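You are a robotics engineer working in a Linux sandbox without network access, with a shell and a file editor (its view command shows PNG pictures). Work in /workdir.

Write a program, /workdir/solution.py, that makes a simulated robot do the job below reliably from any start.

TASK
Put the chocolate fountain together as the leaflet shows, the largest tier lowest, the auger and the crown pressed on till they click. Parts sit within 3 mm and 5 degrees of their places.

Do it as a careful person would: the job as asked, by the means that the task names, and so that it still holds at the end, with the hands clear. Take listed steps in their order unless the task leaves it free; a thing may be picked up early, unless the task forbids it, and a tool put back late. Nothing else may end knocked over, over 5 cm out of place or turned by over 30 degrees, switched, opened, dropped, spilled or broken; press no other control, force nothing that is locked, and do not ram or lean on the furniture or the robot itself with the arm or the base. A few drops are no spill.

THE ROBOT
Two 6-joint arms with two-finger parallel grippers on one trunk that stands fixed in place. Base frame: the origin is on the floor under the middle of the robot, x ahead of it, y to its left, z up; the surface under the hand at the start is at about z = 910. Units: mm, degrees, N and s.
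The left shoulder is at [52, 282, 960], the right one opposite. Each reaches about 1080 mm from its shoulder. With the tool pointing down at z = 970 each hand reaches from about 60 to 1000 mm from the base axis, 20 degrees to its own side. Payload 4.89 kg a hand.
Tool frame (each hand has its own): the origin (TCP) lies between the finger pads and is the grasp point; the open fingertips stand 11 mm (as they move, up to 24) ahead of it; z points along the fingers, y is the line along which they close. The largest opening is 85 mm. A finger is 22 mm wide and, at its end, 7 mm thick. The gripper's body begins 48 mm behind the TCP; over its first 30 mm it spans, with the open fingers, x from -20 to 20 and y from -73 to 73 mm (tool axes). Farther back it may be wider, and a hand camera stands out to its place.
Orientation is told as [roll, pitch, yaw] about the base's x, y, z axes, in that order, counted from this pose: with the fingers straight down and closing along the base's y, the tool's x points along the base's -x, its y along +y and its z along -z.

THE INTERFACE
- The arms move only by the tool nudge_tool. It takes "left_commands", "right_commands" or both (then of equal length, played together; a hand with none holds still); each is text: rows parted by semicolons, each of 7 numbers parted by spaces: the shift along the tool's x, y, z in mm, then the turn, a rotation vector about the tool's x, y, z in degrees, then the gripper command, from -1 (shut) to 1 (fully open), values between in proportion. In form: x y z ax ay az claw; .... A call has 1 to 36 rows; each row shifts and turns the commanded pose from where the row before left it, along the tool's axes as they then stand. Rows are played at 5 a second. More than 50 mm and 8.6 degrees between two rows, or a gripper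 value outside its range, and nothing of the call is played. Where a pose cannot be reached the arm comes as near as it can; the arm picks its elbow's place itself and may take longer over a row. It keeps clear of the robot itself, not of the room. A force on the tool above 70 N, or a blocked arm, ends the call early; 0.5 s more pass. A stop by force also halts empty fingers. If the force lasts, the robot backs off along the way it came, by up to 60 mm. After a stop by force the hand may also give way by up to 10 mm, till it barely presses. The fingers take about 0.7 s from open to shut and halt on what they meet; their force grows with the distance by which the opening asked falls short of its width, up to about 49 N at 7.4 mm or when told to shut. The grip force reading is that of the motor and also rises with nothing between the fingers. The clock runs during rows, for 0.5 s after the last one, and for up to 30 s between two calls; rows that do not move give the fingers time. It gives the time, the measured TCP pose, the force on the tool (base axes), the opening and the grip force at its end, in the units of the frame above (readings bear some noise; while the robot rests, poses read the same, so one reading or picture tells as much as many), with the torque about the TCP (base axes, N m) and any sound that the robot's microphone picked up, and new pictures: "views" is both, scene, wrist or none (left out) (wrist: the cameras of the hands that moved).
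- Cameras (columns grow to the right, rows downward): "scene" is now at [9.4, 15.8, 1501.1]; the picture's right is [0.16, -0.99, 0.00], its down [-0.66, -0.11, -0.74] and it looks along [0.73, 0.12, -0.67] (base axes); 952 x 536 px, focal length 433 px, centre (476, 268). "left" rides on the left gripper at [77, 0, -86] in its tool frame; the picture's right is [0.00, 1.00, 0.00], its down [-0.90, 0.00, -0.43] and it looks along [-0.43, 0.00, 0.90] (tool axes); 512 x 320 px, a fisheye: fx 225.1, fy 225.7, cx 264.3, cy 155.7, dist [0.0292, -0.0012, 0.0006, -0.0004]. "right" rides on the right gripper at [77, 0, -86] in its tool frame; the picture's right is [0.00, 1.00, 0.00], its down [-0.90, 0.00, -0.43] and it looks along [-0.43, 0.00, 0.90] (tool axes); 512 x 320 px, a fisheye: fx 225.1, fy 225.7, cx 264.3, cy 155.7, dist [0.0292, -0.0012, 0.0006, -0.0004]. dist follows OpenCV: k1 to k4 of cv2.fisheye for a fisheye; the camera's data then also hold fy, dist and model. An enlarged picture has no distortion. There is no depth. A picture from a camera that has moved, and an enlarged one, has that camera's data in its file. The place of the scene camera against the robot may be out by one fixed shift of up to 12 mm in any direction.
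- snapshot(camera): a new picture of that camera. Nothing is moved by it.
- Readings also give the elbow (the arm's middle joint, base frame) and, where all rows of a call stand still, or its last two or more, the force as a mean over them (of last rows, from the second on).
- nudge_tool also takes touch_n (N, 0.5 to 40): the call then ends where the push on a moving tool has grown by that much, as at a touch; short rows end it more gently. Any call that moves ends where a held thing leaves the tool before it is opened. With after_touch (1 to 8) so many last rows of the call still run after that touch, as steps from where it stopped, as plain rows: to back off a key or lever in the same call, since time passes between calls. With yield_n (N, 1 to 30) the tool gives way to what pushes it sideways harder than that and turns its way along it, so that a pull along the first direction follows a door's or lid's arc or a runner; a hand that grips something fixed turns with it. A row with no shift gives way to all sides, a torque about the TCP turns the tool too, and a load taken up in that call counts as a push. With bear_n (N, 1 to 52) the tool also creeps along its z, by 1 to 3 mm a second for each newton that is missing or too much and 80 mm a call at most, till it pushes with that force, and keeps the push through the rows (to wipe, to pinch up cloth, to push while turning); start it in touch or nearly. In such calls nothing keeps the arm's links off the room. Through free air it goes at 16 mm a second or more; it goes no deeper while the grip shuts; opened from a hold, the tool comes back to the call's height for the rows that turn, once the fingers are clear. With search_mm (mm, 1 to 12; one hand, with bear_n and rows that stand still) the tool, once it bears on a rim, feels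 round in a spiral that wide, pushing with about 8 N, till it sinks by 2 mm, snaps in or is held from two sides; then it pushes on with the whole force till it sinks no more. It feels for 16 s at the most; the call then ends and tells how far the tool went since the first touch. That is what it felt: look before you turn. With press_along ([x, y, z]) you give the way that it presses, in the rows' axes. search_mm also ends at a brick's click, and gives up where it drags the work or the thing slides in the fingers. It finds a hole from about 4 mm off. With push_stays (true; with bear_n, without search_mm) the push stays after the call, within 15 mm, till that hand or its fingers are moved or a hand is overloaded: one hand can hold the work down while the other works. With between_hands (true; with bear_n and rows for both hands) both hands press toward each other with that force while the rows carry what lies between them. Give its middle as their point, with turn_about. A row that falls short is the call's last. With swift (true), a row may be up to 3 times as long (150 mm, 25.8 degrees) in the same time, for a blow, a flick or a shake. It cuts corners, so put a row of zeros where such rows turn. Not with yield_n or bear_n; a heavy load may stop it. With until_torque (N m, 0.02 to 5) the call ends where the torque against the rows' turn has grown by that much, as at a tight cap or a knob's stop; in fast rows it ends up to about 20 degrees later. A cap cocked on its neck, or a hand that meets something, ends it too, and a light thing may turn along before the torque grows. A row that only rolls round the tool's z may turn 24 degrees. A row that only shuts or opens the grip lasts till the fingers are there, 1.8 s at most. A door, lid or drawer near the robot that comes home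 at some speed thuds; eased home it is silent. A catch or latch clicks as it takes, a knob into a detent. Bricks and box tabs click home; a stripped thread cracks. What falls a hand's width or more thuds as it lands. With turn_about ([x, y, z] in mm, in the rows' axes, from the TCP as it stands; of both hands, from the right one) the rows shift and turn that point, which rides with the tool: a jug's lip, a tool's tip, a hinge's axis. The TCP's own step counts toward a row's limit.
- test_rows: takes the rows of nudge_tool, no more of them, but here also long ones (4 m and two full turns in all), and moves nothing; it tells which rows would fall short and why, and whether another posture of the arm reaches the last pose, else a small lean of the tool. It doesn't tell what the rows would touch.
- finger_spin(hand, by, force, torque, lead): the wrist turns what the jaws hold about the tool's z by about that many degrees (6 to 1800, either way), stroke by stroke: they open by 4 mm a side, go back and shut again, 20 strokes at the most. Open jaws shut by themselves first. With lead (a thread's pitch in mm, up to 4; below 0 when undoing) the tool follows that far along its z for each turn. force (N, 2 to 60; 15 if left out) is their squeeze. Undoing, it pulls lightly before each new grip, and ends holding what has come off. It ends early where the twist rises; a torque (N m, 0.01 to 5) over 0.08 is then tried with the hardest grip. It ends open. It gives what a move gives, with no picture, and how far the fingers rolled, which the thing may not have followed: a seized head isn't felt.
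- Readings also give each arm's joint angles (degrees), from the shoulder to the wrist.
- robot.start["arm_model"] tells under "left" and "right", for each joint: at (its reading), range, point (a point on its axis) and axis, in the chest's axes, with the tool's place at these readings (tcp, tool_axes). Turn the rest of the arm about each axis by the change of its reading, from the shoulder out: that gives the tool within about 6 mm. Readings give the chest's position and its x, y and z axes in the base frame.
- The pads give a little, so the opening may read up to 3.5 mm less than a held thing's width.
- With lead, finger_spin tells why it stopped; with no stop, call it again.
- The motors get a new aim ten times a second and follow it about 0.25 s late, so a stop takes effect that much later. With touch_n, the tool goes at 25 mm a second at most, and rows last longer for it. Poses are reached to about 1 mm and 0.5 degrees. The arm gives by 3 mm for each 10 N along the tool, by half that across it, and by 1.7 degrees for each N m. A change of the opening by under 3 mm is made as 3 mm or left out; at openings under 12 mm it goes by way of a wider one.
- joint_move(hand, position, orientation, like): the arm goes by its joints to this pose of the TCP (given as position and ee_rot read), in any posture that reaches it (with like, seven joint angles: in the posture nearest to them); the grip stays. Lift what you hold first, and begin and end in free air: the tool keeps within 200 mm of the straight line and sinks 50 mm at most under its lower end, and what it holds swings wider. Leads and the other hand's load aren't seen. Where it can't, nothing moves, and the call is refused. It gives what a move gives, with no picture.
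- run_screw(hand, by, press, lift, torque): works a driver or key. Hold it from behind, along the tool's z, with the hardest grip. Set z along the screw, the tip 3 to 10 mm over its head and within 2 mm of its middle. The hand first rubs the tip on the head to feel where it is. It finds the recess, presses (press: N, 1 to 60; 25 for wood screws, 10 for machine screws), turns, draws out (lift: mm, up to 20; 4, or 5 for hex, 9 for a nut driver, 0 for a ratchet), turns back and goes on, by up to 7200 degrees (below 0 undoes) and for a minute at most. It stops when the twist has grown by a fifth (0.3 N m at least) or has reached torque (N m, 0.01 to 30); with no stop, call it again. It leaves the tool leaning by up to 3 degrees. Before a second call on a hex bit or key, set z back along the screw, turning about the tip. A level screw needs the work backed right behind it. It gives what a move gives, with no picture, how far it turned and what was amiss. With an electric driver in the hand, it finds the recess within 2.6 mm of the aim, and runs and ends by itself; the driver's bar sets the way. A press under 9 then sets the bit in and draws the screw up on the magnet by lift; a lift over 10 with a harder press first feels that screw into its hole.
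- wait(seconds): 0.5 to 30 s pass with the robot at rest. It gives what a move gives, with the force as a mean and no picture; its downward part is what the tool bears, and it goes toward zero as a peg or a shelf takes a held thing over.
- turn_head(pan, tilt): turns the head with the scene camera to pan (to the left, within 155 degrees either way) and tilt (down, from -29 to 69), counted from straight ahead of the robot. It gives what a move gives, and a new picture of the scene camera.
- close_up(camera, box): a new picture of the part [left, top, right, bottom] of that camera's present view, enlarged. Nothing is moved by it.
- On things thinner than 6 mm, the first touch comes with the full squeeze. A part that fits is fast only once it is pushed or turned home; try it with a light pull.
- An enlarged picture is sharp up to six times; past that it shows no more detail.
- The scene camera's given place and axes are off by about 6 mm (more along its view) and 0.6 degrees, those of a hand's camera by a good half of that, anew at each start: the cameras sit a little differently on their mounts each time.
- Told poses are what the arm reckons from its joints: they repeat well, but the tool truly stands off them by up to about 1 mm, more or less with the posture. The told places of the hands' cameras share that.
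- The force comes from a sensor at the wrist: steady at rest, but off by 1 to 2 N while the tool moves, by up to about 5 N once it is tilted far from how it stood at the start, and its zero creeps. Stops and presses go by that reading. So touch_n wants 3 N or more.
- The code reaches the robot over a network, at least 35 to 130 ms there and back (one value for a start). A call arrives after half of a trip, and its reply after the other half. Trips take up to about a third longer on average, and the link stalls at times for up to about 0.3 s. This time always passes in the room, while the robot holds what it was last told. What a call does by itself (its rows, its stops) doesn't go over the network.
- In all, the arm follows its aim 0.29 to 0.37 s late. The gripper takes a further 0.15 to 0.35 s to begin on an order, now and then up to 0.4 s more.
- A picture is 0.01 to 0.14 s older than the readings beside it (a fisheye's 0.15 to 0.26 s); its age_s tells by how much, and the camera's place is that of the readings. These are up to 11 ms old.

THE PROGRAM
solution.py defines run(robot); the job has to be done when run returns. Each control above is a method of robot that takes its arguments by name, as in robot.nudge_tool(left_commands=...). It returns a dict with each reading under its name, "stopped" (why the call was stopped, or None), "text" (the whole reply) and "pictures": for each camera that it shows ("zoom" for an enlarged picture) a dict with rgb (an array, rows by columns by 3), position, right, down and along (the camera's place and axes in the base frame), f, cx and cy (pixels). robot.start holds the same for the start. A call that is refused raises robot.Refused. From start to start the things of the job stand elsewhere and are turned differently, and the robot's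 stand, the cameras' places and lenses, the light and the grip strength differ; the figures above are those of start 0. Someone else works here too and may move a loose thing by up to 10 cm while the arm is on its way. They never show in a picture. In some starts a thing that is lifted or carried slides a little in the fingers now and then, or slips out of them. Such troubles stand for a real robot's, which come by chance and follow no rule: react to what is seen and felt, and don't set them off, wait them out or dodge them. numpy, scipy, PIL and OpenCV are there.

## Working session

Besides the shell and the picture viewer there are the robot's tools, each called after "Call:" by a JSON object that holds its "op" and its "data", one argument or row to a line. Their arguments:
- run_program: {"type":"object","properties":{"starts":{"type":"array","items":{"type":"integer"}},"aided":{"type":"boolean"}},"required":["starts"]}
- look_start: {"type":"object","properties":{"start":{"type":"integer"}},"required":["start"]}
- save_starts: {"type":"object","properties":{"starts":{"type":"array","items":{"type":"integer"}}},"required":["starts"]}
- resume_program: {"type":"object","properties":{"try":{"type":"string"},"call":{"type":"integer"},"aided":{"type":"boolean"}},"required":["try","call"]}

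Start 0 reads:
clock: 0.0
left_position: [495.9, 262.0, 1240.8]
left_ee_rot: [0.0, 0.0, 0.0]
left_force: [0.0, 0.0, 0.0]
left_moment: [0.0, 0.0, 0.0]
left_width: 85.1
left_grasp_force: 0.0
left_joint angles: [3.2, -4.8, 0.0, 80.1, 75.4, 90.0, 3.2]
left_elbow: [23.8, 415.1, 1383.9]
right_position: [464.1, -97.4, 1205.7]
right_ee_rot: [0.0, 0.0, 0.0]
right_force: [0.0, 0.0, 0.0]
right_moment: [0.0, 0.0, 0.0]
right_width: 85.1
right_grasp_force: 0.0
right_joint angles: [23.5, 1.6, 0.0, 79.2, 80.8, 90.0, 23.6]
right_elbow: [67.9, -409.0, 1385.1]
chest position: [0.0, 0.0, 960.1]
chest axes: [[1.0, 0.0004, 0.0], [-0.0004, 1.0, 0.0], [0.0, 0.0, 1.0]]
head pan, tilt: [9.4, 42.2]
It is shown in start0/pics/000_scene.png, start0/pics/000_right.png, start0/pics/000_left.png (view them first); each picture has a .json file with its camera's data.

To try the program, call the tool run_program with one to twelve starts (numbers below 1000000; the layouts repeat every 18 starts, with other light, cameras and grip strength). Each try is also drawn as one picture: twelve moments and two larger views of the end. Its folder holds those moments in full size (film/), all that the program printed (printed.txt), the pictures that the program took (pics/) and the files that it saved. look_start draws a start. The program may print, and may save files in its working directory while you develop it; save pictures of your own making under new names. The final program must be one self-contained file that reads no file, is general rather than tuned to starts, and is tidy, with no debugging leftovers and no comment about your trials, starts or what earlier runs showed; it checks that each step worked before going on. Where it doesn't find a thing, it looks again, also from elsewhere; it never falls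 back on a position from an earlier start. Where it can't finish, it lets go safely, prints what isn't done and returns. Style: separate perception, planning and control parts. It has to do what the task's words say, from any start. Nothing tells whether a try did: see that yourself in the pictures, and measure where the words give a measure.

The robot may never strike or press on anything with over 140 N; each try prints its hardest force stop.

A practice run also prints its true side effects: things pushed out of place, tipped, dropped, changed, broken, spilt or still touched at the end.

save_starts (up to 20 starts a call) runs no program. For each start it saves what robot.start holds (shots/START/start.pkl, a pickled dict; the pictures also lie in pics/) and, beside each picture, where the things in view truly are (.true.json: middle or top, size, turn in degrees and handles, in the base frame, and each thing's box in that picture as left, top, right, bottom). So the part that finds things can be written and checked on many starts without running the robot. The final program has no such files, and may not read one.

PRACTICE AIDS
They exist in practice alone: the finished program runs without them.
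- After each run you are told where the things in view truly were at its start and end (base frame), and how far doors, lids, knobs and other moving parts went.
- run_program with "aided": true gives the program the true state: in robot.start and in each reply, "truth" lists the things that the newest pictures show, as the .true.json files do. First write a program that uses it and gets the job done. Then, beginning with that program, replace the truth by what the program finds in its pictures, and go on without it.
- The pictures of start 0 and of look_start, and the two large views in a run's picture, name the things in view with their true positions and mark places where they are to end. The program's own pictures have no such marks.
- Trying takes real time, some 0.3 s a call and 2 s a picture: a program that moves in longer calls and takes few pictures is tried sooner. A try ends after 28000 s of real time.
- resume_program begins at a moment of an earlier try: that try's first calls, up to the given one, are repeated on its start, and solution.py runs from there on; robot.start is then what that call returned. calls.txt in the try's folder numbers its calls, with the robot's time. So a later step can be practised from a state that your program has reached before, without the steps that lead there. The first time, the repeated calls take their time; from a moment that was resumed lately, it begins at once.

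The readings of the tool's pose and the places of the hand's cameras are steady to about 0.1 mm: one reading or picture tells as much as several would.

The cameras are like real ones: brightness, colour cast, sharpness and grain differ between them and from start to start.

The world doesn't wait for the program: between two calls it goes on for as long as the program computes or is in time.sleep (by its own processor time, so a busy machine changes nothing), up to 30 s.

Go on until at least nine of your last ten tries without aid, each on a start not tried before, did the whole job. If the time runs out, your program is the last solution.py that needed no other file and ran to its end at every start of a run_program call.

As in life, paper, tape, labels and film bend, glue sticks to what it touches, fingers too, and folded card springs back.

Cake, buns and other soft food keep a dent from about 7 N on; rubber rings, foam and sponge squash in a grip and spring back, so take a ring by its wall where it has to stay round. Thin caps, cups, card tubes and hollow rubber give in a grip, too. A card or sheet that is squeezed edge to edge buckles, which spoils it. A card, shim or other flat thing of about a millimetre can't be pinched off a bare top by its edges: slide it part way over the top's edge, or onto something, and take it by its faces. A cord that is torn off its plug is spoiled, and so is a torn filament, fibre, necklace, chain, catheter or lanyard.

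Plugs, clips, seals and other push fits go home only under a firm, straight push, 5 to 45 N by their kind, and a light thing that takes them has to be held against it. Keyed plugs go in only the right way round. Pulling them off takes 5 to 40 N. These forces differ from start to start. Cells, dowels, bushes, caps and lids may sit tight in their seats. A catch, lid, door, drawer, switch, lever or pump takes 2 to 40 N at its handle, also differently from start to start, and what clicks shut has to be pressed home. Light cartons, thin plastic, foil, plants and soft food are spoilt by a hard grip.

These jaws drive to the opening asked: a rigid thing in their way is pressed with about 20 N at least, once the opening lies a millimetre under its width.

```bash
cd /workdir; ls -laR . | head -50; cat start0/pics/*.json; nproc; free -g; python3 -c "import cv2, scipy, numpy; print(cv2.__version__, scipy.__version__, numpy.__version__)"
```

```text
.:
total 16
drwxr-xr-x  4 agent agent 4096 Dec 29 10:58 .
drwxr-xr-x 22 root  root  4096 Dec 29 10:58 ..
drwxr-xr-x  2 agent agent 4096 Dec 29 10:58 pics
drwxr-xr-x  3 agent agent 4096 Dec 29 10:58 start0

./pics:
total 8
drwxr-xr-x 2 agent agent 4096 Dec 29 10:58 .
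drwxr-xr-x 4 agent agent 4096 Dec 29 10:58 ..

./start0:
total 12
drwxr-xr-x 3 agent agent 4096 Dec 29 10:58 .
drwxr-xr-x 4 agent agent 4096 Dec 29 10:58 ..
drwxr-xr-x 2 agent agent 4096 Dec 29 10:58 pics

./start0/pics:
total 1436
drwxr-xr-x 2 agent agent   4096 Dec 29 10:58 .
drwxr-xr-x 3 agent agent   4096 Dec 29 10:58 ..
-rw-r--r-- 1 agent agent    272 Jan  1  1970 000_left.json
-rw-r--r-- 1 agent agent 271992 Jan  1  1970 000_left.png
-rw-r--r-- 1 agent agent    272 Jan  1  1970 000_right.json
-rw-r--r-- 1 agent agent 273712 Jan  1  1970 000_right.png
-rw-r--r-- 1 agent agent    193 Jan  1  1970 000_scene.json
-rw-r--r-- 1 agent agent 897865 Jan  1  1970 000_scene.png
{"position": [418.3, 261.0, 1326.4], "right": [-0.0016, 1.0, -0.0012], "down": [0.9026, 0.0019, 0.4304], "along": [0.4304, -0.0005, -0.9026], "f": 225.1, "cx": 264.3, "cy": 155.7, "fy": 225.7, "dist": [0.0292, -0.0012, 0.0006, -0.0004], "model": "fisheye", "age_s": 0.217}{"position": [388.4, -97.2, 1292.2], "right": [-0.0008, 1.0, -0.0006], "down": [0.9025, 0.0011, 0.4306], "along": [0.4306, -0.0003, -0.9025], "f": 225.1, "cx": 264.3, "cy": 155.7, "fy": 225.7, "dist": [0.0292, -0.0012, 0.0006, -0.0004], "model": "fisheye", "age_s": 0.251}{"position": [9.4, 15.8, 1501.1], "right": [0.1633, -0.9866, 0.0], "down": [-0.6621, -0.1096, -0.7413], "along": [0.7314, 0.1211, -0.6712], "f": 432.6, "cx": 476.0, "cy": 268.0, "age_s": 0.114}2
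               total        used        free      shared  buff/cache   available
Mem:               3           0           3           0           0           3
Swap:              0           0           0
4.12.0 1.16.1 2.3.5
```

View /workdir/start0/pics/000_scene.png

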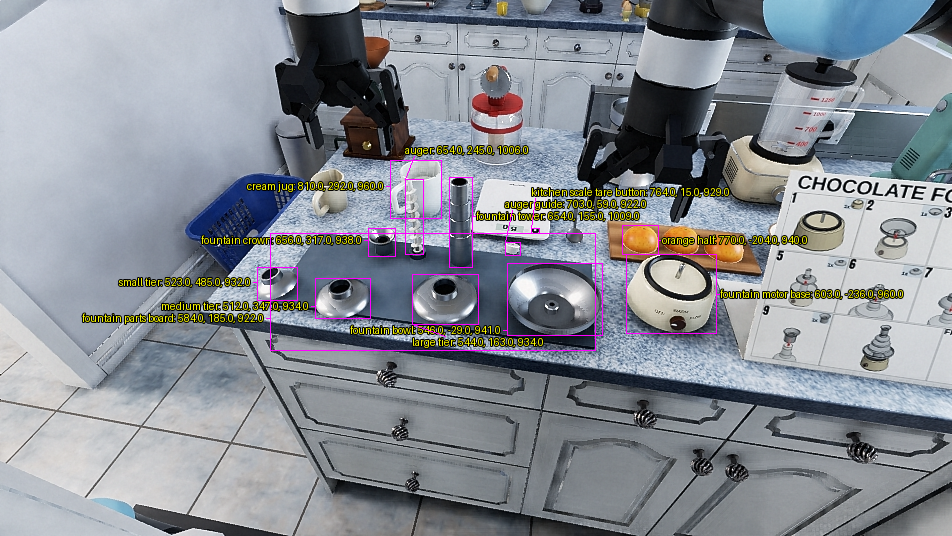

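View /workdir/start0/pics/000_right.png

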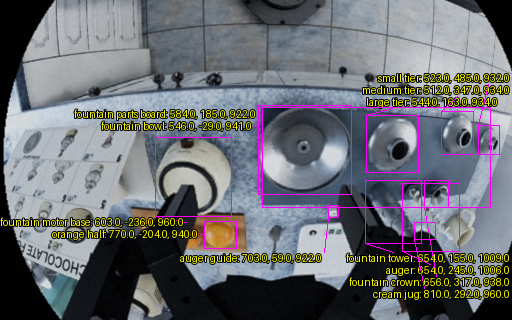

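View /workdir/start0/pics/000_left.png

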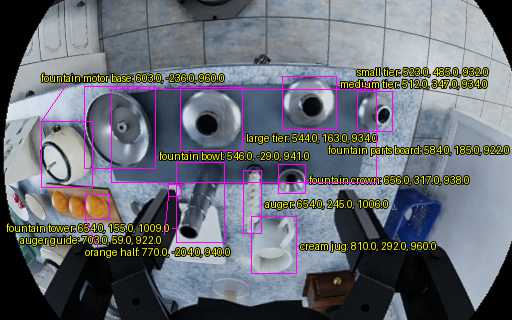

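Call:
{"op": "save_starts", "data": {
  "starts": [0,1,2,3,4,5,6,7,8,9,10,11,12,13,14,15,16,17]
}}

```text
shots/0: start.pkl, pics/000_scene.true.json, pics/000_right.true.json, pics/000_left.true.json
shots/1: start.pkl, pics/000_scene.true.json, pics/000_right.true.json, pics/000_left.true.json
shots/2: start.pkl, pics/000_scene.true.json, pics/000_right.true.json, pics/000_left.true.json
shots/3: start.pkl, pics/000_scene.true.json, pics/000_right.true.json, pics/000_left.true.json
shots/4: start.pkl, pics/000_scene.true.json, pics/000_right.true.json, pics/000_left.true.json
shots/5: start.pkl, pics/000_scene.true.json, pics/000_right.true.json, pics/000_left.true.json
shots/6: start.pkl, pics/000_scene.true.json, pics/000_right.true.json, pics/000_left.true.json
shots/7: start.pkl, pics/000_scene.true.json, pics/000_right.true.json, pics/000_left.true.json
shots/8: start.pkl, pics/000_scene.true.json, pics/000_right.true.json, pics/000_left.true.json
shots/9: start.pkl, pics/000_scene.true.json, pics/000_right.true.json, pics/000_left.true.json
shots/10: start.pkl, pics/000_scene.true.json, pics/000_right.true.json, pics/000_left.true.json
shots/11: start.pkl, pics/000_scene.true.json, pics/000_right.true.json, pics/000_left.true.json
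shots/12: start.pkl, pics/000_scene.true.json, pics/000_right.true.json, pics/000_left.true.json
shots/13: start.pkl, pics/000_scene.true.json, pics/000_right.true.json, pics/000_left.true.json
shots/14: start.pkl, pics/000_scene.true.json, pics/000_right.true.json, pics/000_left.true.json
shots/15: start.pkl, pics/000_scene.true.json, pics/000_right.true.json, pics/000_left.true.json
shots/16: start.pkl, pics/000_scene.true.json, pics/000_right.true.json, pics/000_left.true.json
shots/17: start.pkl, pics/000_scene.true.json, pics/000_right.true.json, pics/000_left.true.json
```

Call:
{"op": "look_start", "data": {
  "start": 1
}}

```text
clock: 0.0
left_position: [351.3, 164.9, 1285.9]
left_ee_rot: [0.0, 0.0, 0.0]
left_force: [0.0, 0.0, 0.0]
left_moment: [0.0, 0.0, 0.0]
left_width: 85.1
left_grasp_force: 0.0
left_joint angles: [20.9, -13.2, 0.0, 80.1, 66.8, 90.0, 21.0]
left_elbow: [-33.0, 448.0, 1374.1]
right_position: [501.4, -250.5, 1215.4]
right_ee_rot: [0.0, 0.0, 0.0]
right_force: [0.0, 0.0, 0.0]
right_moment: [0.0, 0.0, 0.0]
right_width: 85.1
right_grasp_force: 0.0
right_joint angles: [4.5, -4.2, 0.0, 83.4, 79.2, 90.0, 4.6]
right_elbow: [28.1, -416.1, 1383.9]
chest position: [-0.0, -0.0, 960.1]
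chest axes: [[1.0, 0.0, 0.0], [0.0, 1.0, 0.0], [0.0, 0.0, 1.0]]
head pan, tilt: [-1.9, 49.3]
pictures: runs/002_start1/pics/000_scene.png, runs/002_start1/pics/000_right.png, runs/002_start1/pics/000_left.png
```

```bash
cd /workdir; ls shots/0 shots/0/pics runs/*; cat shots/0/pics/000_scene.true.json; python3 -c "
import pickle
d=pickle.load(open('shots/0/start.pkl','rb'))
for k,v in d.items():
    if k=='pictures':
        for c,p in v.items(): print(c,{a:(b if a!='rgb' else b.shape) for a,b in p.items()})
    else: print(k,':',v)
"
```

```text
runs/002_start1:
pics

shots/0:
pics
start.pkl

shots/0/pics:
000_left.json
000_left.png
000_left.true.json
000_right.json
000_right.png
000_right.true.json
000_scene.json
000_scene.png
000_scene.true.json
{"time_s": 0.0, "things": [{"name": "fountain motor base", "centre": [603.0, -236.0, 960.0], "size": [144.0, 152.0, 100.0], "yaw": -90.0, "tilt": 0, "foot_top_z": [910.0, 1010.0], "box": [626, 254, 716, 333]}, {"name": "fountain bowl", "centre": [546.0, -29.0, 941.0], "size": [160.0, 160.0, 44.0], "yaw": -174.0, "tilt": 0, "foot_top_z": [919.0, 963.0], "box": [507, 263, 602, 335]}, {"name": "fountain tower", "centre": [654.0, 155.0, 1009.0], "size": [44.0, 44.0, 180.0], "yaw": -90.0, "tilt": 0, "foot_top_z": [919.0, 1099.0], "box": [449, 177, 472, 267]}, {"name": "large tier", "centre": [544.0, 163.0, 934.0], "size": [120.0, 120.0, 30.0], "yaw": -90.0, "tilt": 0, "foot_top_z": [919.0, 949.0], "box": [412, 274, 478, 324]}, {"name": "medium tier", "centre": [512.0, 347.0, 934.0], "size": [98.0, 98.0, 30.0], "yaw": 61.0, "tilt": 0, "foot_top_z": [919.0, 949.0], "box": [315, 278, 370, 318]}, {"name": "small tier", "centre": [523.0, 485.0, 932.0], "size": [76.0, 76.0, 30.0], "yaw": 147.0, "tilt": 11, "foot_top_z": [907.0, 957.0],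 "box": [257, 267, 297, 300]}, {"name": "auger guide", "centre": [703.0, 59.0, 922.0], "size": [30.0, 30.0, 18.0], "yaw": 54.0, "tilt": 26, "foot_top_z": [906.0, 939.0], "box": [505, 242, 520, 255]}, {"name": "auger", "centre": [654.0, 245.0, 1006.0], "size": [22.0, 22.0, 174.0], "yaw": -90.0, "tilt": 0, "foot_top_z": [919.0, 1093.0], "box": [405, 179, 423, 254]}, {"name": "fountain crown", "centre": [656.0, 317.0, 938.0], "size": [54.0, 54.0, 38.0], "yaw": -34.0, "tilt": 0, "foot_top_z": [919.0, 957.0], "box": [368, 228, 395, 256]}, {"name": "fountain parts board", "centre": [584.0, 185.0, 922.0], "size": [580.0, 210.0, 25.0], "yaw": -90.0, "tilt": 0, "foot_top_z": [910.0, 935.0], "box": [270, 233, 595, 350]}, {"name": "orange half", "centre": [770.0, -204.0, 940.0], "size": [72.0, 72.0, 37.0], "yaw": 90.0, "tilt": 0, "foot_top_z": [922.0, 959.0], "box": [622, 225, 658, 254]}, {"name": "kitchen scale tare button", "centre": [764.0, 15.0, 929.0], "handles": [[764.0, 15.0, 931.0]], "moves": "slides", "axis": [0.0, 0.0, -1.0], "now": -0.0, "shut_open": [0.0, 2.0], "box": [531, 228, 539, 233]}, {"name": "cream jug", "centre": [810.0, 292.0, 960.0], "size": [137.0, 90.0, 100.0], "yaw": 150.0, "tilt": 0, "foot_top_z": [910.0, 1010.0], "handles": [[758.0, 322.0, 968.0]], "box": [390, 160, 441, 218]}]}stopped : None
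text : clock: 0.0
left_position: [495.9, 262.0, 1240.8]
left_ee_rot: [0.0, 0.0, 0.0]
left_force: [0.0, 0.0, 0.0]
left_moment: [0.0, 0.0, 0.0]
left_width: 85.1
left_grasp_force: 0.0
left_joint angles: [3.2, -4.8, 0.0, 80.1, 75.4, 90.0, 3.2]
left_elbow: [23.8, 415.1, 1383.9]
right_position: [464.1, -97.4, 1205.7]
right_ee_rot: [0.0, 0.0, 0.0]
right_force: [0.0, 0.0, 0.0]
right_moment: [0.0, 0.0, 0.0]
right_width: 85.1
right_grasp_force: 0.0
right_joint angles: [23.5, 1.6, 0.0, 79.2, 80.8, 90.0, 23.6]
right_elbow: [67.9, -409.0, 1385.1]
chest position: [0.0, 0.0, 960.1]
chest axes: [[1.0, 0.0004, 0.0], [-0.0004, 1.0, 0.0], [0.0, 0.0, 1.0]]
head pan, tilt: [9.4, 42.2]
clock : 0.0
left_position : [495.9, 262.0, 1240.8]
left_ee_rot : [0.0, 0.0, 0.0]
left_force : [0.0, 0.0, 0.0]
left_moment : [0.0, 0.0, 0.0]
left_width : 85.1
left_grasp_force : 0.0
left_joint angles : [3.2, -4.8, 0.0, 80.1, 75.4, 90.0, 3.2]
left_elbow : [23.8, 415.1, 1383.9]
right_position : [464.1, -97.4, 1205.7]
right_ee_rot : [0.0, 0.0, 0.0]
right_force : [0.0, 0.0, 0.0]
right_moment : [0.0, 0.0, 0.0]
right_width : 85.1
right_grasp_force : 0.0
right_joint angles : [23.5, 1.6, 0.0, 79.2, 80.8, 90.0, 23.6]
right_elbow : [67.9, -409.0, 1385.1]
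chest position : [0.0, 0.0, 960.1]
chest axes : [[1.0, 0.0004, 0.0], [-0.0004, 1.0, 0.0], [0.0, 0.0, 1.0]]
head pan, tilt : [9.4, 42.2]
scene {'position': array([   9.4,   15.8, 1501.1]), 'right': array([ 0.1633, -0.9866,  0.    ]), 'down': array([-0.6621, -0.1096, -0.7413]), 'along': array([ 0.7314,  0.1211, -0.6712]), 'f': 432.6, 'cx': 476.0, 'cy': 268.0, 'age_s': 0.114, 'rgb': (536, 952, 3)}
right {'position': array([ 388.4,  -97.2, 1292.2]), 'right': array([-8.e-04,  1.e+00, -6.e-04]), 'down': array([0.9025, 0.0011, 0.4306]), 'along': array([ 4.306e-01, -3.000e-04, -9.025e-01]), 'f': 225.1, 'cx': 264.3, 'cy': 155.7, 'fy': 225.7, 'dist': array([ 0.0292, -0.0012,  0.0006, -0.0004]), 'model': 'fisheye', 'age_s': 0.251, 'rgb': (320, 512, 3)}
left {'position': array([ 418.3,  261. , 1326.4]), 'right': array([-0.0016,  1.    , -0.0012]), 'down': array([0.9026, 0.0019, 0.4304]), 'along': array([ 4.304e-01, -5.000e-04, -9.026e-01]), 'f': 225.1, 'cx': 264.3, 'cy': 155.7, 'fy': 225.7, 'dist': array([ 0.0292, -0.0012,  0.0006, -0.0004]), 'model': 'fisheye', 'age_s': 0.217, 'rgb': (320, 512, 3)}
arm_model : {'left': {'at': [3.17, -4.78, 0.0, 80.13, 75.37, 90.01, 3.19], 'range': [[-170.0, 170.0], [-95.0, 112.0], [0.0, 0.0], [2.0, 164.0], [-66.0, 273.0], [-170.0, 170.0], [-175.0, 175.0]], 'point': [[60.0, 420.0, 0.0], [52.4, 282.2, 0.0], [52.4, 282.2, 0.0], [24.2, 415.0, 423.5], [402.9, 394.0, 522.7], [395.9, 267.2, 522.7], [495.8, 261.7, 422.7]], 'axis': [[0.0, 0.0, -1.0], [0.0553, 0.9985, 0.0], [0.0, 0.0, 0.0], [0.0553, 0.9985, 0.0], [-0.0553, -0.9985, 0.0], [0.9985, -0.0553, 0.0003], [-0.0003, -0.0002, 1.0]], 'slides': [False, False, False, False, False, False, False], 'tcp': [495.8, 261.7, 280.7], 'tool_axes': [[-1.0, -0.0004, -0.0003], [-0.0004, 1.0, 0.0002], [0.0003, 0.0002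, -1.0]]}, 'right': {'at': [23.55, 1.64, 0.0, 79.16, 80.83, 89.99, 23.56], 'range': [[-170.0, 170.0], [-95.0, 112.0], [0.0, 0.0], [2.0, 164.0], [-66.0, 273.0], [-170.0, 170.0], [-175.0, 175.0]], 'point': [[60.0, -420.0, 0.0], [4.9, -293.5, 0.0], [4.9, -293.5, 0.0], [68.3, -408.7, 424.8], [423.1, -254.2, 487.5], [372.3, -137.7, 487.5], [464.0, -97.7, 387.6]], 'axis': [[0.0, 0.0, 1.0], [-0.3995, 0.9167, 0.0], [0.0, 0.0, 0.0], [-0.3995, 0.9167, 0.0], [0.3995, -0.9167, 0.0], [-0.9167, -0.3995, -0.0006], [0.0004, 0.0005, -1.0]], 'slides': [False, False, False, False, False, False, False], 'tcp': [464.1, -97.7, 245.6], 'tool_axes': [[-1.0, 0.0002, -0.0004], [0.0002, 1.0, 0.0005], [0.0004, 0.0005, -1.0]]}}
```

View /workdir/runs/002_start1/pics/000_scene.png

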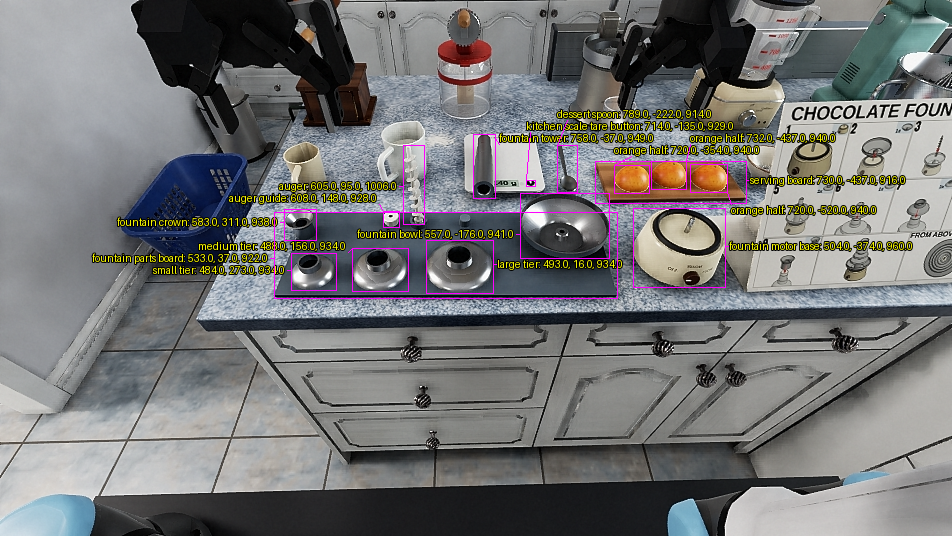

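```bash
cd /workdir; python3 -c "
import json,pickle
for s in range(18):
    T={}
    for c in ['scene','left','right']:
        for t in json.load(open(f'shots/{s}/pics/000_{c}.true.json'))['things']:
            T[t['name']]=t
    d=pickle.load(open(f'shots/{s}/start.pkl','rb'))
    print('== start',s,d['left_position'],d['right_position'],d['head pan, tilt'],d['chest position'],d['pictures']['scene']['position'])
    for n in ['fountain parts board','fountain motor base','fountain bowl','fountain tower','large tier','medium tier','small tier','auger guide','auger','fountain crown']:
        if n in T:
            t=T[n]; print('   %-22s'%n,t['centre'],'yaw',t['yaw'],'tilt',t['tilt'],t['foot_top_z'], t['size'] if s==0 else '')
        else: print('   %-22s'%n,'MISSING')
"
python3 -c "
from PIL import Image
import pickle
ims=[Image.fromarray(pickle.load(open(f'/workdir/shots/{s}/start.pkl','rb'))['pictures']['scene']['rgb']) for s in range(18)]
for k in range(3):
    M=Image.new('RGB',(952*2,536*3))
    for i in range(6): M.paste(ims[k*6+i],((i%2)*952,(i//2)*536))
    M.save(f'/workdir/pics/m{k}.png')
"
```

```text
== start 0 [495.9, 262.0, 1240.8] [464.1, -97.4, 1205.7] [9.4, 42.2] [0.0, 0.0, 960.1] [   9.4   15.8 1501.1]
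   fountain parts board   [584.0, 185.0, 922.0] yaw -90.0 tilt 0 [910.0, 935.0] [580.0, 210.0, 25.0]
   fountain motor base    [603.0, -236.0, 960.0] yaw -90.0 tilt 0 [910.0, 1010.0] [144.0, 152.0, 100.0]
   fountain bowl          [546.0, -29.0, 941.0] yaw -174.0 tilt 0 [919.0, 963.0] [160.0, 160.0, 44.0]
   fountain tower         [654.0, 155.0, 1009.0] yaw -90.0 tilt 0 [919.0, 1099.0] [44.0, 44.0, 180.0]
   large tier             [544.0, 163.0, 934.0] yaw -90.0 tilt 0 [919.0, 949.0] [120.0, 120.0, 30.0]
   medium tier            [512.0, 347.0, 934.0] yaw 61.0 tilt 0 [919.0, 949.0] [98.0, 98.0, 30.0]
   small tier             [523.0, 485.0, 932.0] yaw 147.0 tilt 11 [907.0, 957.0] [76.0, 76.0, 30.0]
   auger guide            [703.0, 59.0, 922.0] yaw 54.0 tilt 26 [906.0, 939.0] [30.0, 30.0, 18.0]
   auger                  [654.0, 245.0, 1006.0] yaw -90.0 tilt 0 [919.0, 1093.0] [22.0, 22.0, 174.0]
   fountain crown         [656.0, 317.0, 938.0] yaw -34.0 tilt 0 [919.0, 957.0] [54.0, 54.0, 38.0]
== start 1 [351.3, 164.9, 1285.9] [501.4, -250.5, 1215.4] [-1.9, 49.3] [-0.0, -0.0, 960.1] [   3.2   -3.  1489.5]
   fountain parts board   [533.0, 37.0, 922.0] yaw -91.0 tilt 0 [910.0, 935.0] 
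   fountain motor base    [504.0, -374.0, 960.0] yaw -93.0 tilt 0 [910.0, 1010.0] 
   fountain bowl          [557.0, -176.0, 941.0] yaw -63.0 tilt 0 [919.0, 963.0] 
   fountain tower         [758.0, -37.0, 949.0] yaw -93.0 tilt 90 [922.0, 976.0] 
   large tier             [493.0, 16.0, 934.0] yaw -91.0 tilt 0 [919.0, 949.0] 
   medium tier            [488.0, 156.0, 934.0] yaw -91.0 tilt 0 [919.0, 949.0] 
   small tier             [484.0, 273.0, 934.0] yaw -91.0 tilt 0 [919.0, 949.0] 
   auger guide            [608.0, 148.0, 928.0] yaw 65.0 tilt 0 [919.0, 937.0] 
   auger                  [605.0, 95.0, 1006.0] yaw -91.0 tilt 0 [919.0, 1093.0] 
   fountain crown         [583.0, 311.0, 938.0] yaw 101.0 tilt 0 [919.0, 957.0] 
== start 2 [417.9, 224.2, 1263.3] [466.4, -87.2, 1181.8] [2.4, 28.5] [0.1, 0.0, 960.1] [  20.6    4.5 1525.5]
   fountain parts board   [687.0, 159.0, 922.0] yaw -90.0 tilt 0 [910.0, 935.0] 
   fountain motor base    [644.0, -227.0, 960.0] yaw -93.0 tilt 0 [910.0, 1010.0] 
   fountain bowl          [688.0, -36.0, 941.0] yaw -90.0 tilt 0 [919.0, 963.0] 
   fountain tower         [757.0, 130.0, 1009.0] yaw -90.0 tilt 0 [919.0, 1099.0] 
   large tier             [647.0, 137.0, 934.0] yaw -90.0 tilt 0 [919.0, 949.0] 
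   medium tier            [638.0, 277.0, 934.0] yaw -90.0 tilt 0 [919.0, 949.0] 
   small tier             [585.0, 440.0, 931.0] yaw 145.0 tilt 9 [909.0, 953.0] 
   auger guide            [759.0, 270.0, 928.0] yaw -169.0 tilt 0 [919.0, 937.0] 
   auger                  [757.0, 220.0, 1006.0] yaw -90.0 tilt 0 [919.0, 1093.0] 
   fountain crown         [719.0, 413.0, 938.0] yaw 61.0 tilt 0 [919.0, 957.0] 
== start 3 [418.0, 225.5, 1282.1] [513.8, -223.8, 1181.6] [8.5, 45.8] [-0.2, 0.1, 959.8] [   6.1   13.8 1495.1]
   fountain parts board   [523.0, 121.0, 922.0] yaw -90.0 tilt 0 [910.0, 935.0] 
   fountain motor base    [503.0, -278.0, 960.0] yaw 2.0 tilt 0 [910.0, 1010.0] 
   fountain bowl          [508.0, -99.0, 941.0] yaw 176.0 tilt 0 [919.0, 963.0] 
   fountain tower         [742.0, 29.0, 949.0] yaw 87.0 tilt 90 [922.0, 976.0] 
   large tier             [454.0, 94.0, 934.0] yaw -15.0 tilt 0 [919.0, 949.0] 
   medium tier            [474.0, 239.0, 934.0] yaw -90.0 tilt 0 [919.0, 949.0] 
   small tier             [418.0, 400.0, 931.0] yaw 135.0 tilt 9 [909.0, 952.0] 
   auger guide            [625.0, 130.0, 928.0] yaw 101.0 tilt 0 [919.0, 937.0] 
   auger                  [592.0, 181.0, 1006.0] yaw -90.0 tilt 0 [919.0, 1093.0] 
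   fountain crown         [576.0, 390.0, 938.0] yaw 12.0 tilt 0 [919.0, 957.0] 
== start 4 [482.4, 285.6, 1245.6] [378.7, -83.7, 1266.4] [2.5, 42.6] [0.1, -0.1, 960.1] [  10.2    4.2 1500.4]
   fountain parts board   [582.0, 141.0, 922.0] yaw -91.0 tilt 0 [910.0, 935.0] 
   fountain motor base    [587.0, -269.0, 960.0] yaw -90.0 tilt 0 [910.0, 1010.0] 
   fountain bowl          [577.0, -54.0, 941.0] yaw -91.0 tilt 0 [919.0, 963.0] 
   fountain tower         [651.0, 110.0, 1009.0] yaw -91.0 tilt 0 [919.0, 1099.0] 
   large tier             [503.0, 115.0, 934.0] yaw -78.0 tilt 0 [919.0, 949.0] 
   medium tier            [537.0, 261.0, 934.0] yaw -91.0 tilt 0 [919.0, 949.0] 
   small tier             [537.0, 430.0, 934.0] yaw -42.0 tilt 0 [919.0, 949.0] 
   auger guide            [664.0, 263.0, 928.0] yaw 94.0 tilt 0 [919.0, 937.0] 
   auger                  [653.0, 200.0, 1006.0] yaw -91.0 tilt 0 [919.0, 1093.0] 
   fountain crown         [666.0, 380.0, 938.0] yaw -72.0 tilt 0 [919.0, 957.0] 
== start 5 [457.3, 125.8, 1212.4] [435.1, -188.2, 1258.7] [-6.5, 44.1] [0.1, 0.1, 960.1] [   8.2  -10.6 1497.9]
   fountain parts board   [541.0, 58.0, 922.0] yaw -89.0 tilt 0 [910.0, 935.0] 
   fountain motor base    [510.0, -374.0, 960.0] yaw -92.0 tilt 0 [910.0, 1010.0] 
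   fountain bowl          [503.0, -169.0, 941.0] yaw -3.0 tilt 0 [919.0, 963.0] 
   fountain tower         [631.0, -84.0, 1009.0] yaw -26.0 tilt 0 [919.0, 1099.0] 
   large tier             [502.0, 35.0, 934.0] yaw -89.0 tilt 0 [919.0, 949.0] 
   medium tier            [492.0, 175.0, 934.0] yaw -89.0 tilt 0 [919.0, 949.0] 
   small tier             [471.0, 314.0, 934.0] yaw -165.0 tilt 0 [919.0, 949.0] 
   auger guide            [588.0, 207.0, 928.0] yaw -18.0 tilt 0 [919.0, 937.0] 
   auger                  [610.0, 119.0, 1006.0] yaw -89.0 tilt 0 [919.0, 1093.0] 
   fountain crown         [612.0, 303.0, 938.0] yaw 73.0 tilt 0 [919.0, 957.0] 
== start 6 [455.3, 134.0, 1181.2] [418.1, -223.9, 1275.0] [-11.1, 48.9] [-0.2, 0.0, 959.9] [   2.   -17.2 1490.1]
   fountain parts board   [484.0, -15.0, 922.0] yaw -90.0 tilt 0 [910.0, 935.0] 
   fountain motor base    [500.0, -421.0, 960.0] yaw -93.0 tilt 0 [910.0, 1010.0] 
   fountain bowl          [484.0, -210.0, 941.0] yaw -90.0 tilt 0 [919.0, 963.0] 
   fountain tower         [587.0, -55.0, 1009.0] yaw -13.0 tilt 0 [919.0, 1099.0] 
   large tier             [444.0, -37.0, 934.0] yaw -90.0 tilt 0 [919.0, 949.0] 
   medium tier            [404.0, 100.0, 934.0] yaw -113.0 tilt 0 [919.0, 949.0] 
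   small tier             [391.0, 260.0, 932.0] yaw 150.0 tilt 11 [908.0, 955.0] 
   auger guide            [511.0, 290.0, 919.0] yaw -118.0 tilt 0 [910.0, 928.0] 
   auger                  [554.0, 45.0, 1006.0] yaw -90.0 tilt 0 [919.0, 1093.0] 
   fountain crown         [588.0, 129.0, 938.0] yaw 179.0 tilt 0 [919.0, 957.0] 
== start 7 [517.8, 215.4, 1182.4] [498.2, -257.2, 1220.6] [-5.7, 44.4] [0.1, -0.0, 960.2] [   8.1   -9.4 1497.4]
   fountain parts board   [570.0, 45.0, 922.0] yaw -90.0 tilt 0 [910.0, 935.0] 
   fountain motor base    [610.0, -358.0, 960.0] yaw -80.0 tilt 0 [910.0, 1010.0] 
   fountain bowl          [517.0, -152.0, 941.0] yaw 19.0 tilt 0 [919.0, 963.0] 
   fountain tower         [807.0, 74.0, 932.0] yaw 58.0 tilt 90 [908.0, 955.0] 
   large tier             [530.0, 22.0, 934.0] yaw -90.0 tilt 0 [919.0, 949.0] 
   medium tier            [521.0, 162.0, 934.0] yaw -90.0 tilt 0 [919.0, 949.0] 
   small tier             [513.0, 339.0, 933.0] yaw 0.0 tilt 13 [910.0, 957.0] 
   auger guide            [673.0, 198.0, 928.0] yaw 51.0 tilt 0 [919.0, 937.0] 
   auger                  [640.0, 105.0, 1006.0] yaw -90.0 tilt 0 [919.0, 1093.0] 
   fountain crown         [648.0, 298.0, 938.0] yaw 60.0 tilt 0 [919.0, 957.0] 
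== start 8 [459.0, 119.2, 1210.6] [500.0, -253.6, 1194.5] [-8.7, 41.7] [-0.1, -0.1, 959.9] [  10.   -14.7 1501.9]
   fountain parts board   [575.0, -37.0, 922.0] yaw -92.0 tilt 0 [910.0, 935.0] 
   fountain motor base    [524.0, -434.0, 960.0] yaw -5.0 tilt 0 [910.0, 1010.0] 
   fountain bowl          [568.0, -232.0, 941.0] yaw -92.0 tilt 0 [919.0, 963.0] 
   fountain tower         [796.0, -116.0, 949.0] yaw 93.0 tilt 90 [922.0, 976.0] 
   large tier             [534.0, -58.0, 934.0] yaw -92.0 tilt 0 [919.0, 949.0] 
   medium tier            [502.0, 77.0, 934.0] yaw 85.0 tilt 0 [919.0, 949.0] 
   small tier             [536.0, 219.0, 934.0] yaw -119.0 tilt 0 [919.0, 949.0] 
   auger guide            [616.0, 102.0, 928.0] yaw 16.0 tilt 0 [919.0, 937.0] 
   auger                  [647.0, 20.0, 1006.0] yaw -92.0 tilt 0 [919.0, 1093.0] 
   fountain crown         [672.0, 217.0, 938.0] yaw 179.0 tilt 0 [919.0, 957.0] 
== start 9 [389.9, 270.3, 1283.5] [382.2, -66.7, 1254.4] [4.3, 39.0] [0.1, 0.0, 959.9] [  13.2    7.4 1506.5]
   fountain parts board   [541.0, 86.0, 922.0] yaw -91.0 tilt 0 [910.0, 935.0] 
   fountain motor base    [543.0, -327.0, 960.0] yaw -90.0 tilt 0 [910.0, 1010.0] 
   fountain bowl          [524.0, -115.0, 941.0] yaw -174.0 tilt 0 [919.0, 963.0] 
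   fountain tower         [593.0, 223.0, 1009.0] yaw 134.0 tilt 0 [919.0, 1099.0] 
   large tier             [500.0, 65.0, 934.0] yaw -91.0 tilt 0 [919.0, 949.0] 
   medium tier            [495.0, 205.0, 934.0] yaw -91.0 tilt 0 [919.0, 949.0] 
   small tier             [512.0, 339.0, 934.0] yaw -37.0 tilt 0 [919.0, 949.0] 
   auger guide            [605.0, 373.0, 928.0] yaw -93.0 tilt 0 [919.0, 937.0] 
   auger                  [612.0, 145.0, 1006.0] yaw -91.0 tilt 0 [919.0, 1093.0] 
   fountain crown         [605.0, 315.0, 938.0] yaw -91.0 tilt 0 [919.0, 957.0] 
== start 10 [364.5, 135.2, 1269.6] [434.2, -192.3, 1249.8] [-1.4, 42.5] [0.0, -0.2, 960.0] [  10.4   -2.3 1500.6]
   fountain parts board   [582.0, 49.0, 922.0] yaw -89.0 tilt 0 [910.0, 935.0] 
   fountain motor base    [581.0, -367.0, 960.0] yaw 170.0 tilt 0 [910.0, 1010.0] 
   fountain bowl          [547.0, -152.0, 941.0] yaw -180.0 tilt 0 [919.0, 963.0] 
   fountain tower         [626.0, 57.0, 1009.0] yaw -158.0 tilt 0 [919.0, 1099.0] 
   large tier             [510.0, 32.0, 934.0] yaw -98.0 tilt 0 [919.0, 949.0] 
   medium tier            [556.0, 186.0, 934.0] yaw -72.0 tilt 0 [919.0, 949.0] 
   small tier             [530.0, 328.0, 934.0] yaw -10.0 tilt 0 [919.0, 949.0] 
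   auger guide            [669.0, 162.0, 928.0] yaw 89.0 tilt 0 [919.0, 937.0] 
   auger                  [652.0, 109.0, 1006.0] yaw -89.0 tilt 0 [919.0, 1093.0] 
   fountain crown         [631.0, 313.0, 938.0] yaw -66.0 tilt 0 [919.0, 957.0] 
== start 11 [458.2, 123.3, 1201.8] [547.9, -249.8, 1182.3] [-2.3, 41.1] [0.0, -0.0, 959.9] [  11.6   -3.9 1502.9]
   fountain parts board   [584.0, 35.0, 922.0] yaw -90.0 tilt 0 [910.0, 935.0] 
   fountain motor base    [573.0, -378.0, 960.0] yaw -90.0 tilt 0 [910.0, 1010.0] 
   fountain bowl          [560.0, -194.0, 941.0] yaw 87.0 tilt 0 [919.0, 963.0] 
   fountain tower         [684.0, -67.0, 1009.0] yaw -103.0 tilt 0 [919.0, 1099.0] 
   large tier             [544.0, 13.0, 934.0] yaw -90.0 tilt 0 [919.0, 949.0] 
   medium tier            [557.0, 150.0, 934.0] yaw 106.0 tilt 0 [919.0, 949.0] 
   small tier             [495.0, 336.0, 931.0] yaw 20.0 tilt 9 [910.0, 951.0] 
   auger guide            [702.0, 13.0, 923.0] yaw 84.0 tilt 58 [902.0, 945.0] 
   auger                  [654.0, 95.0, 1006.0] yaw -90.0 tilt 0 [919.0, 1093.0] 
   fountain crown         [632.0, 303.0, 938.0] yaw 83.0 tilt 0 [919.0, 957.0] 
== start 12 [382.0, 69.5, 1239.7] [493.1, -267.8, 1225.8] [-5.8, 42.1] [-0.0, 0.1, 959.9] [  10.3   -9.8 1501.3]
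   fountain parts board   [584.0, -15.0, 922.0] yaw -90.0 tilt 0 [910.0, 935.0] 
   fountain motor base    [603.0, -416.0, 960.0] yaw 166.0 tilt 0 [910.0, 1010.0] 
   fountain bowl          [624.0, -218.0, 941.0] yaw 98.0 tilt 0 [919.0, 963.0] 
   fountain tower         [659.0, -87.0, 1009.0] yaw 72.0 tilt 0 [919.0, 1099.0] 
   large tier             [516.0, -40.0, 934.0] yaw 93.0 tilt 0 [919.0, 949.0] 
   medium tier            [536.0, 103.0, 934.0] yaw -90.0 tilt 0 [919.0, 949.0] 
   small tier             [498.0, 266.0, 932.0] yaw 135.0 tilt 11 [909.0, 955.0] 
   auger guide            [637.0, 112.0, 928.0] yaw -68.0 tilt 0 [919.0, 937.0] 
   auger                  [654.0, 45.0, 1006.0] yaw -90.0 tilt 0 [919.0, 1093.0] 
   fountain crown         [659.0, 224.0, 938.0] yaw 115.0 tilt 0 [919.0, 957.0] 
== start 13 [525.3, 196.1, 1192.2] [433.9, -191.1, 1270.9] [1.1, 41.2] [-0.1, -0.0, 960.1] [  11.5    1.9 1502.7]
   fountain parts board   [626.0, 59.0, 922.0] yaw -92.0 tilt 0 [910.0, 935.0] 
   fountain motor base    [662.0, -342.0, 960.0] yaw -85.0 tilt 0 [910.0, 1010.0] 
   fountain bowl          [573.0, -131.0, 941.0] yaw -172.0 tilt 0 [919.0, 963.0] 
   fountain tower         [859.0, -25.0, 950.0] yaw 88.0 tilt 89 [922.0, 978.0] 
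   large tier             [586.0, 39.0, 934.0] yaw -92.0 tilt 0 [919.0, 949.0] 
   medium tier            [581.0, 215.0, 934.0] yaw -90.0 tilt 0 [919.0, 949.0] 
   small tier             [565.0, 337.0, 934.0] yaw 10.0 tilt 0 [919.0, 949.0] 
   auger guide            [677.0, 157.0, 928.0] yaw 86.0 tilt 0 [919.0, 937.0] 
   auger                  [699.0, 116.0, 1006.0] yaw -92.0 tilt 0 [919.0, 1093.0] 
   fountain crown         [724.0, 340.0, 938.0] yaw 90.0 tilt 0 [919.0, 957.0] 
== start 14 [404.8, 246.8, 1283.9] [455.0, -134.7, 1197.6] [3.3, 44.3] [0.0, 0.0, 960.0] [   8.5    5.5 1497.6]
   fountain parts board   [523.0, 129.0, 922.0] yaw -90.0 tilt 0 [910.0, 935.0] 
   fountain motor base    [533.0, -282.0, 960.0] yaw 88.0 tilt 0 [910.0, 1010.0] 
   fountain bowl          [567.0, -68.0, 941.0] yaw -100.0 tilt 0 [919.0, 963.0] 
   fountain tower         [593.0, 100.0, 1009.0] yaw -90.0 tilt 0 [919.0, 1099.0] 
   large tier             [483.0, 107.0, 934.0] yaw -90.0 tilt 0 [919.0, 949.0] 
   medium tier            [448.0, 251.0, 934.0] yaw 111.0 tilt 0 [919.0, 949.0] 
   small tier             [445.0, 389.0, 934.0] yaw 148.0 tilt 0 [919.0, 949.0] 
   auger guide            [594.0, 244.0, 928.0] yaw -108.0 tilt 0 [919.0, 937.0] 
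   auger                  [592.0, 190.0, 1006.0] yaw -90.0 tilt 0 [919.0, 1093.0] 
   fountain crown         [602.0, 333.0, 938.0] yaw -132.0 tilt 0 [919.0, 957.0] 
== start 15 [415.9, 227.1, 1285.1] [525.5, -195.1, 1185.6] [0.5, 44.9] [-0.0, 0.0, 959.8] [8.1000e+00 9.0000e-01 1.4967e+03]
   fountain parts board   [519.0, 47.0, 922.0] yaw -89.0 tilt 0 [910.0, 935.0] 
   fountain motor base    [501.0, -349.0, 960.0] yaw 11.0 tilt 0 [910.0, 1010.0] 
   fountain bowl          [521.0, -148.0, 941.0] yaw -89.0 tilt 0 [919.0, 963.0] 
   fountain tower         [588.0, 54.0, 1009.0] yaw 108.0 tilt 0 [919.0, 1099.0] 
   large tier             [479.0, 24.0, 934.0] yaw -89.0 tilt 0 [919.0, 949.0] 
   medium tier            [469.0, 164.0, 934.0] yaw -89.0 tilt 0 [919.0, 949.0] 
   small tier             [469.0, 328.0, 934.0] yaw 139.0 tilt 0 [919.0, 949.0] 
   auger guide            [642.0, 221.0, 924.0] yaw -88.0 tilt 90 [903.0, 945.0] 
   auger                  [588.0, 108.0, 1006.0] yaw -89.0 tilt 0 [919.0, 1093.0] 
   fountain crown         [597.0, 325.0, 938.0] yaw 135.0 tilt 0 [919.0, 957.0] 
== start 16 [361.7, 139.1, 1277.4] [407.0, -244.5, 1272.4] [-7.7, 39.0] [0.0, -0.0, 960.2] [  12.7  -13.3 1506.5]
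   fountain parts board   [531.0, 51.0, 922.0] yaw -88.0 tilt 0 [910.0, 935.0] 
   fountain motor base    [536.0, -387.0, 960.0] yaw 92.0 tilt 0 [910.0, 1010.0] 
   fountain bowl          [540.0, -144.0, 941.0] yaw -88.0 tilt 0 [919.0, 963.0] 
   fountain tower         [596.0, -26.0, 1009.0] yaw 5.0 tilt 0 [919.0, 1099.0] 
   large tier             [452.0, 29.0, 934.0] yaw 177.0 tilt 0 [919.0, 949.0] 
   medium tier            [478.0, 167.0, 934.0] yaw -88.0 tilt 0 [919.0, 949.0] 
   small tier             [465.0, 322.0, 934.0] yaw 179.0 tilt 0 [919.0, 949.0] 
   auger guide            [601.0, 159.0, 928.0] yaw 122.0 tilt 0 [919.0, 937.0] 
   auger                  [599.0, 114.0, 1006.0] yaw -88.0 tilt 0 [919.0, 1093.0] 
   fountain crown         [608.0, 326.0, 938.0] yaw -10.0 tilt 0 [919.0, 957.0] 
== start 17 [472.9, 300.6, 1217.7] [457.3, -127.4, 1201.7] [-4.2, 41.2] [-0.0, -0.0, 960.0] [  11.3   -7.2 1502.6]
   fountain parts board   [673.0, 140.0, 922.0] yaw -89.0 tilt 0 [910.0, 935.0] 
   fountain motor base    [673.0, -281.0, 960.0] yaw -85.0 tilt 0 [910.0, 1010.0] 
   fountain bowl          [701.0, -66.0, 941.0] yaw 46.0 tilt 0 [919.0, 963.0] 
   fountain tower         [762.0, 138.0, 1009.0] yaw -16.0 tilt 0 [919.0, 1099.0] 
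   large tier             [625.0, 130.0, 934.0] yaw -5.0 tilt 0 [919.0, 949.0] 
   medium tier            [623.0, 258.0, 934.0] yaw -89.0 tilt 0 [919.0, 949.0] 
   small tier             [627.0, 394.0, 934.0] yaw 93.0 tilt 0 [919.0, 949.0] 
   auger guide            [719.0, 310.0, 928.0] yaw -57.0 tilt 0 [919.0, 937.0] 
   auger                  [742.0, 201.0, 1006.0] yaw -89.0 tilt 0 [919.0, 1093.0] 
   fountain crown         [726.0, 445.0, 934.0] yaw 17.0 tilt 20 [905.0, 963.0] 
```

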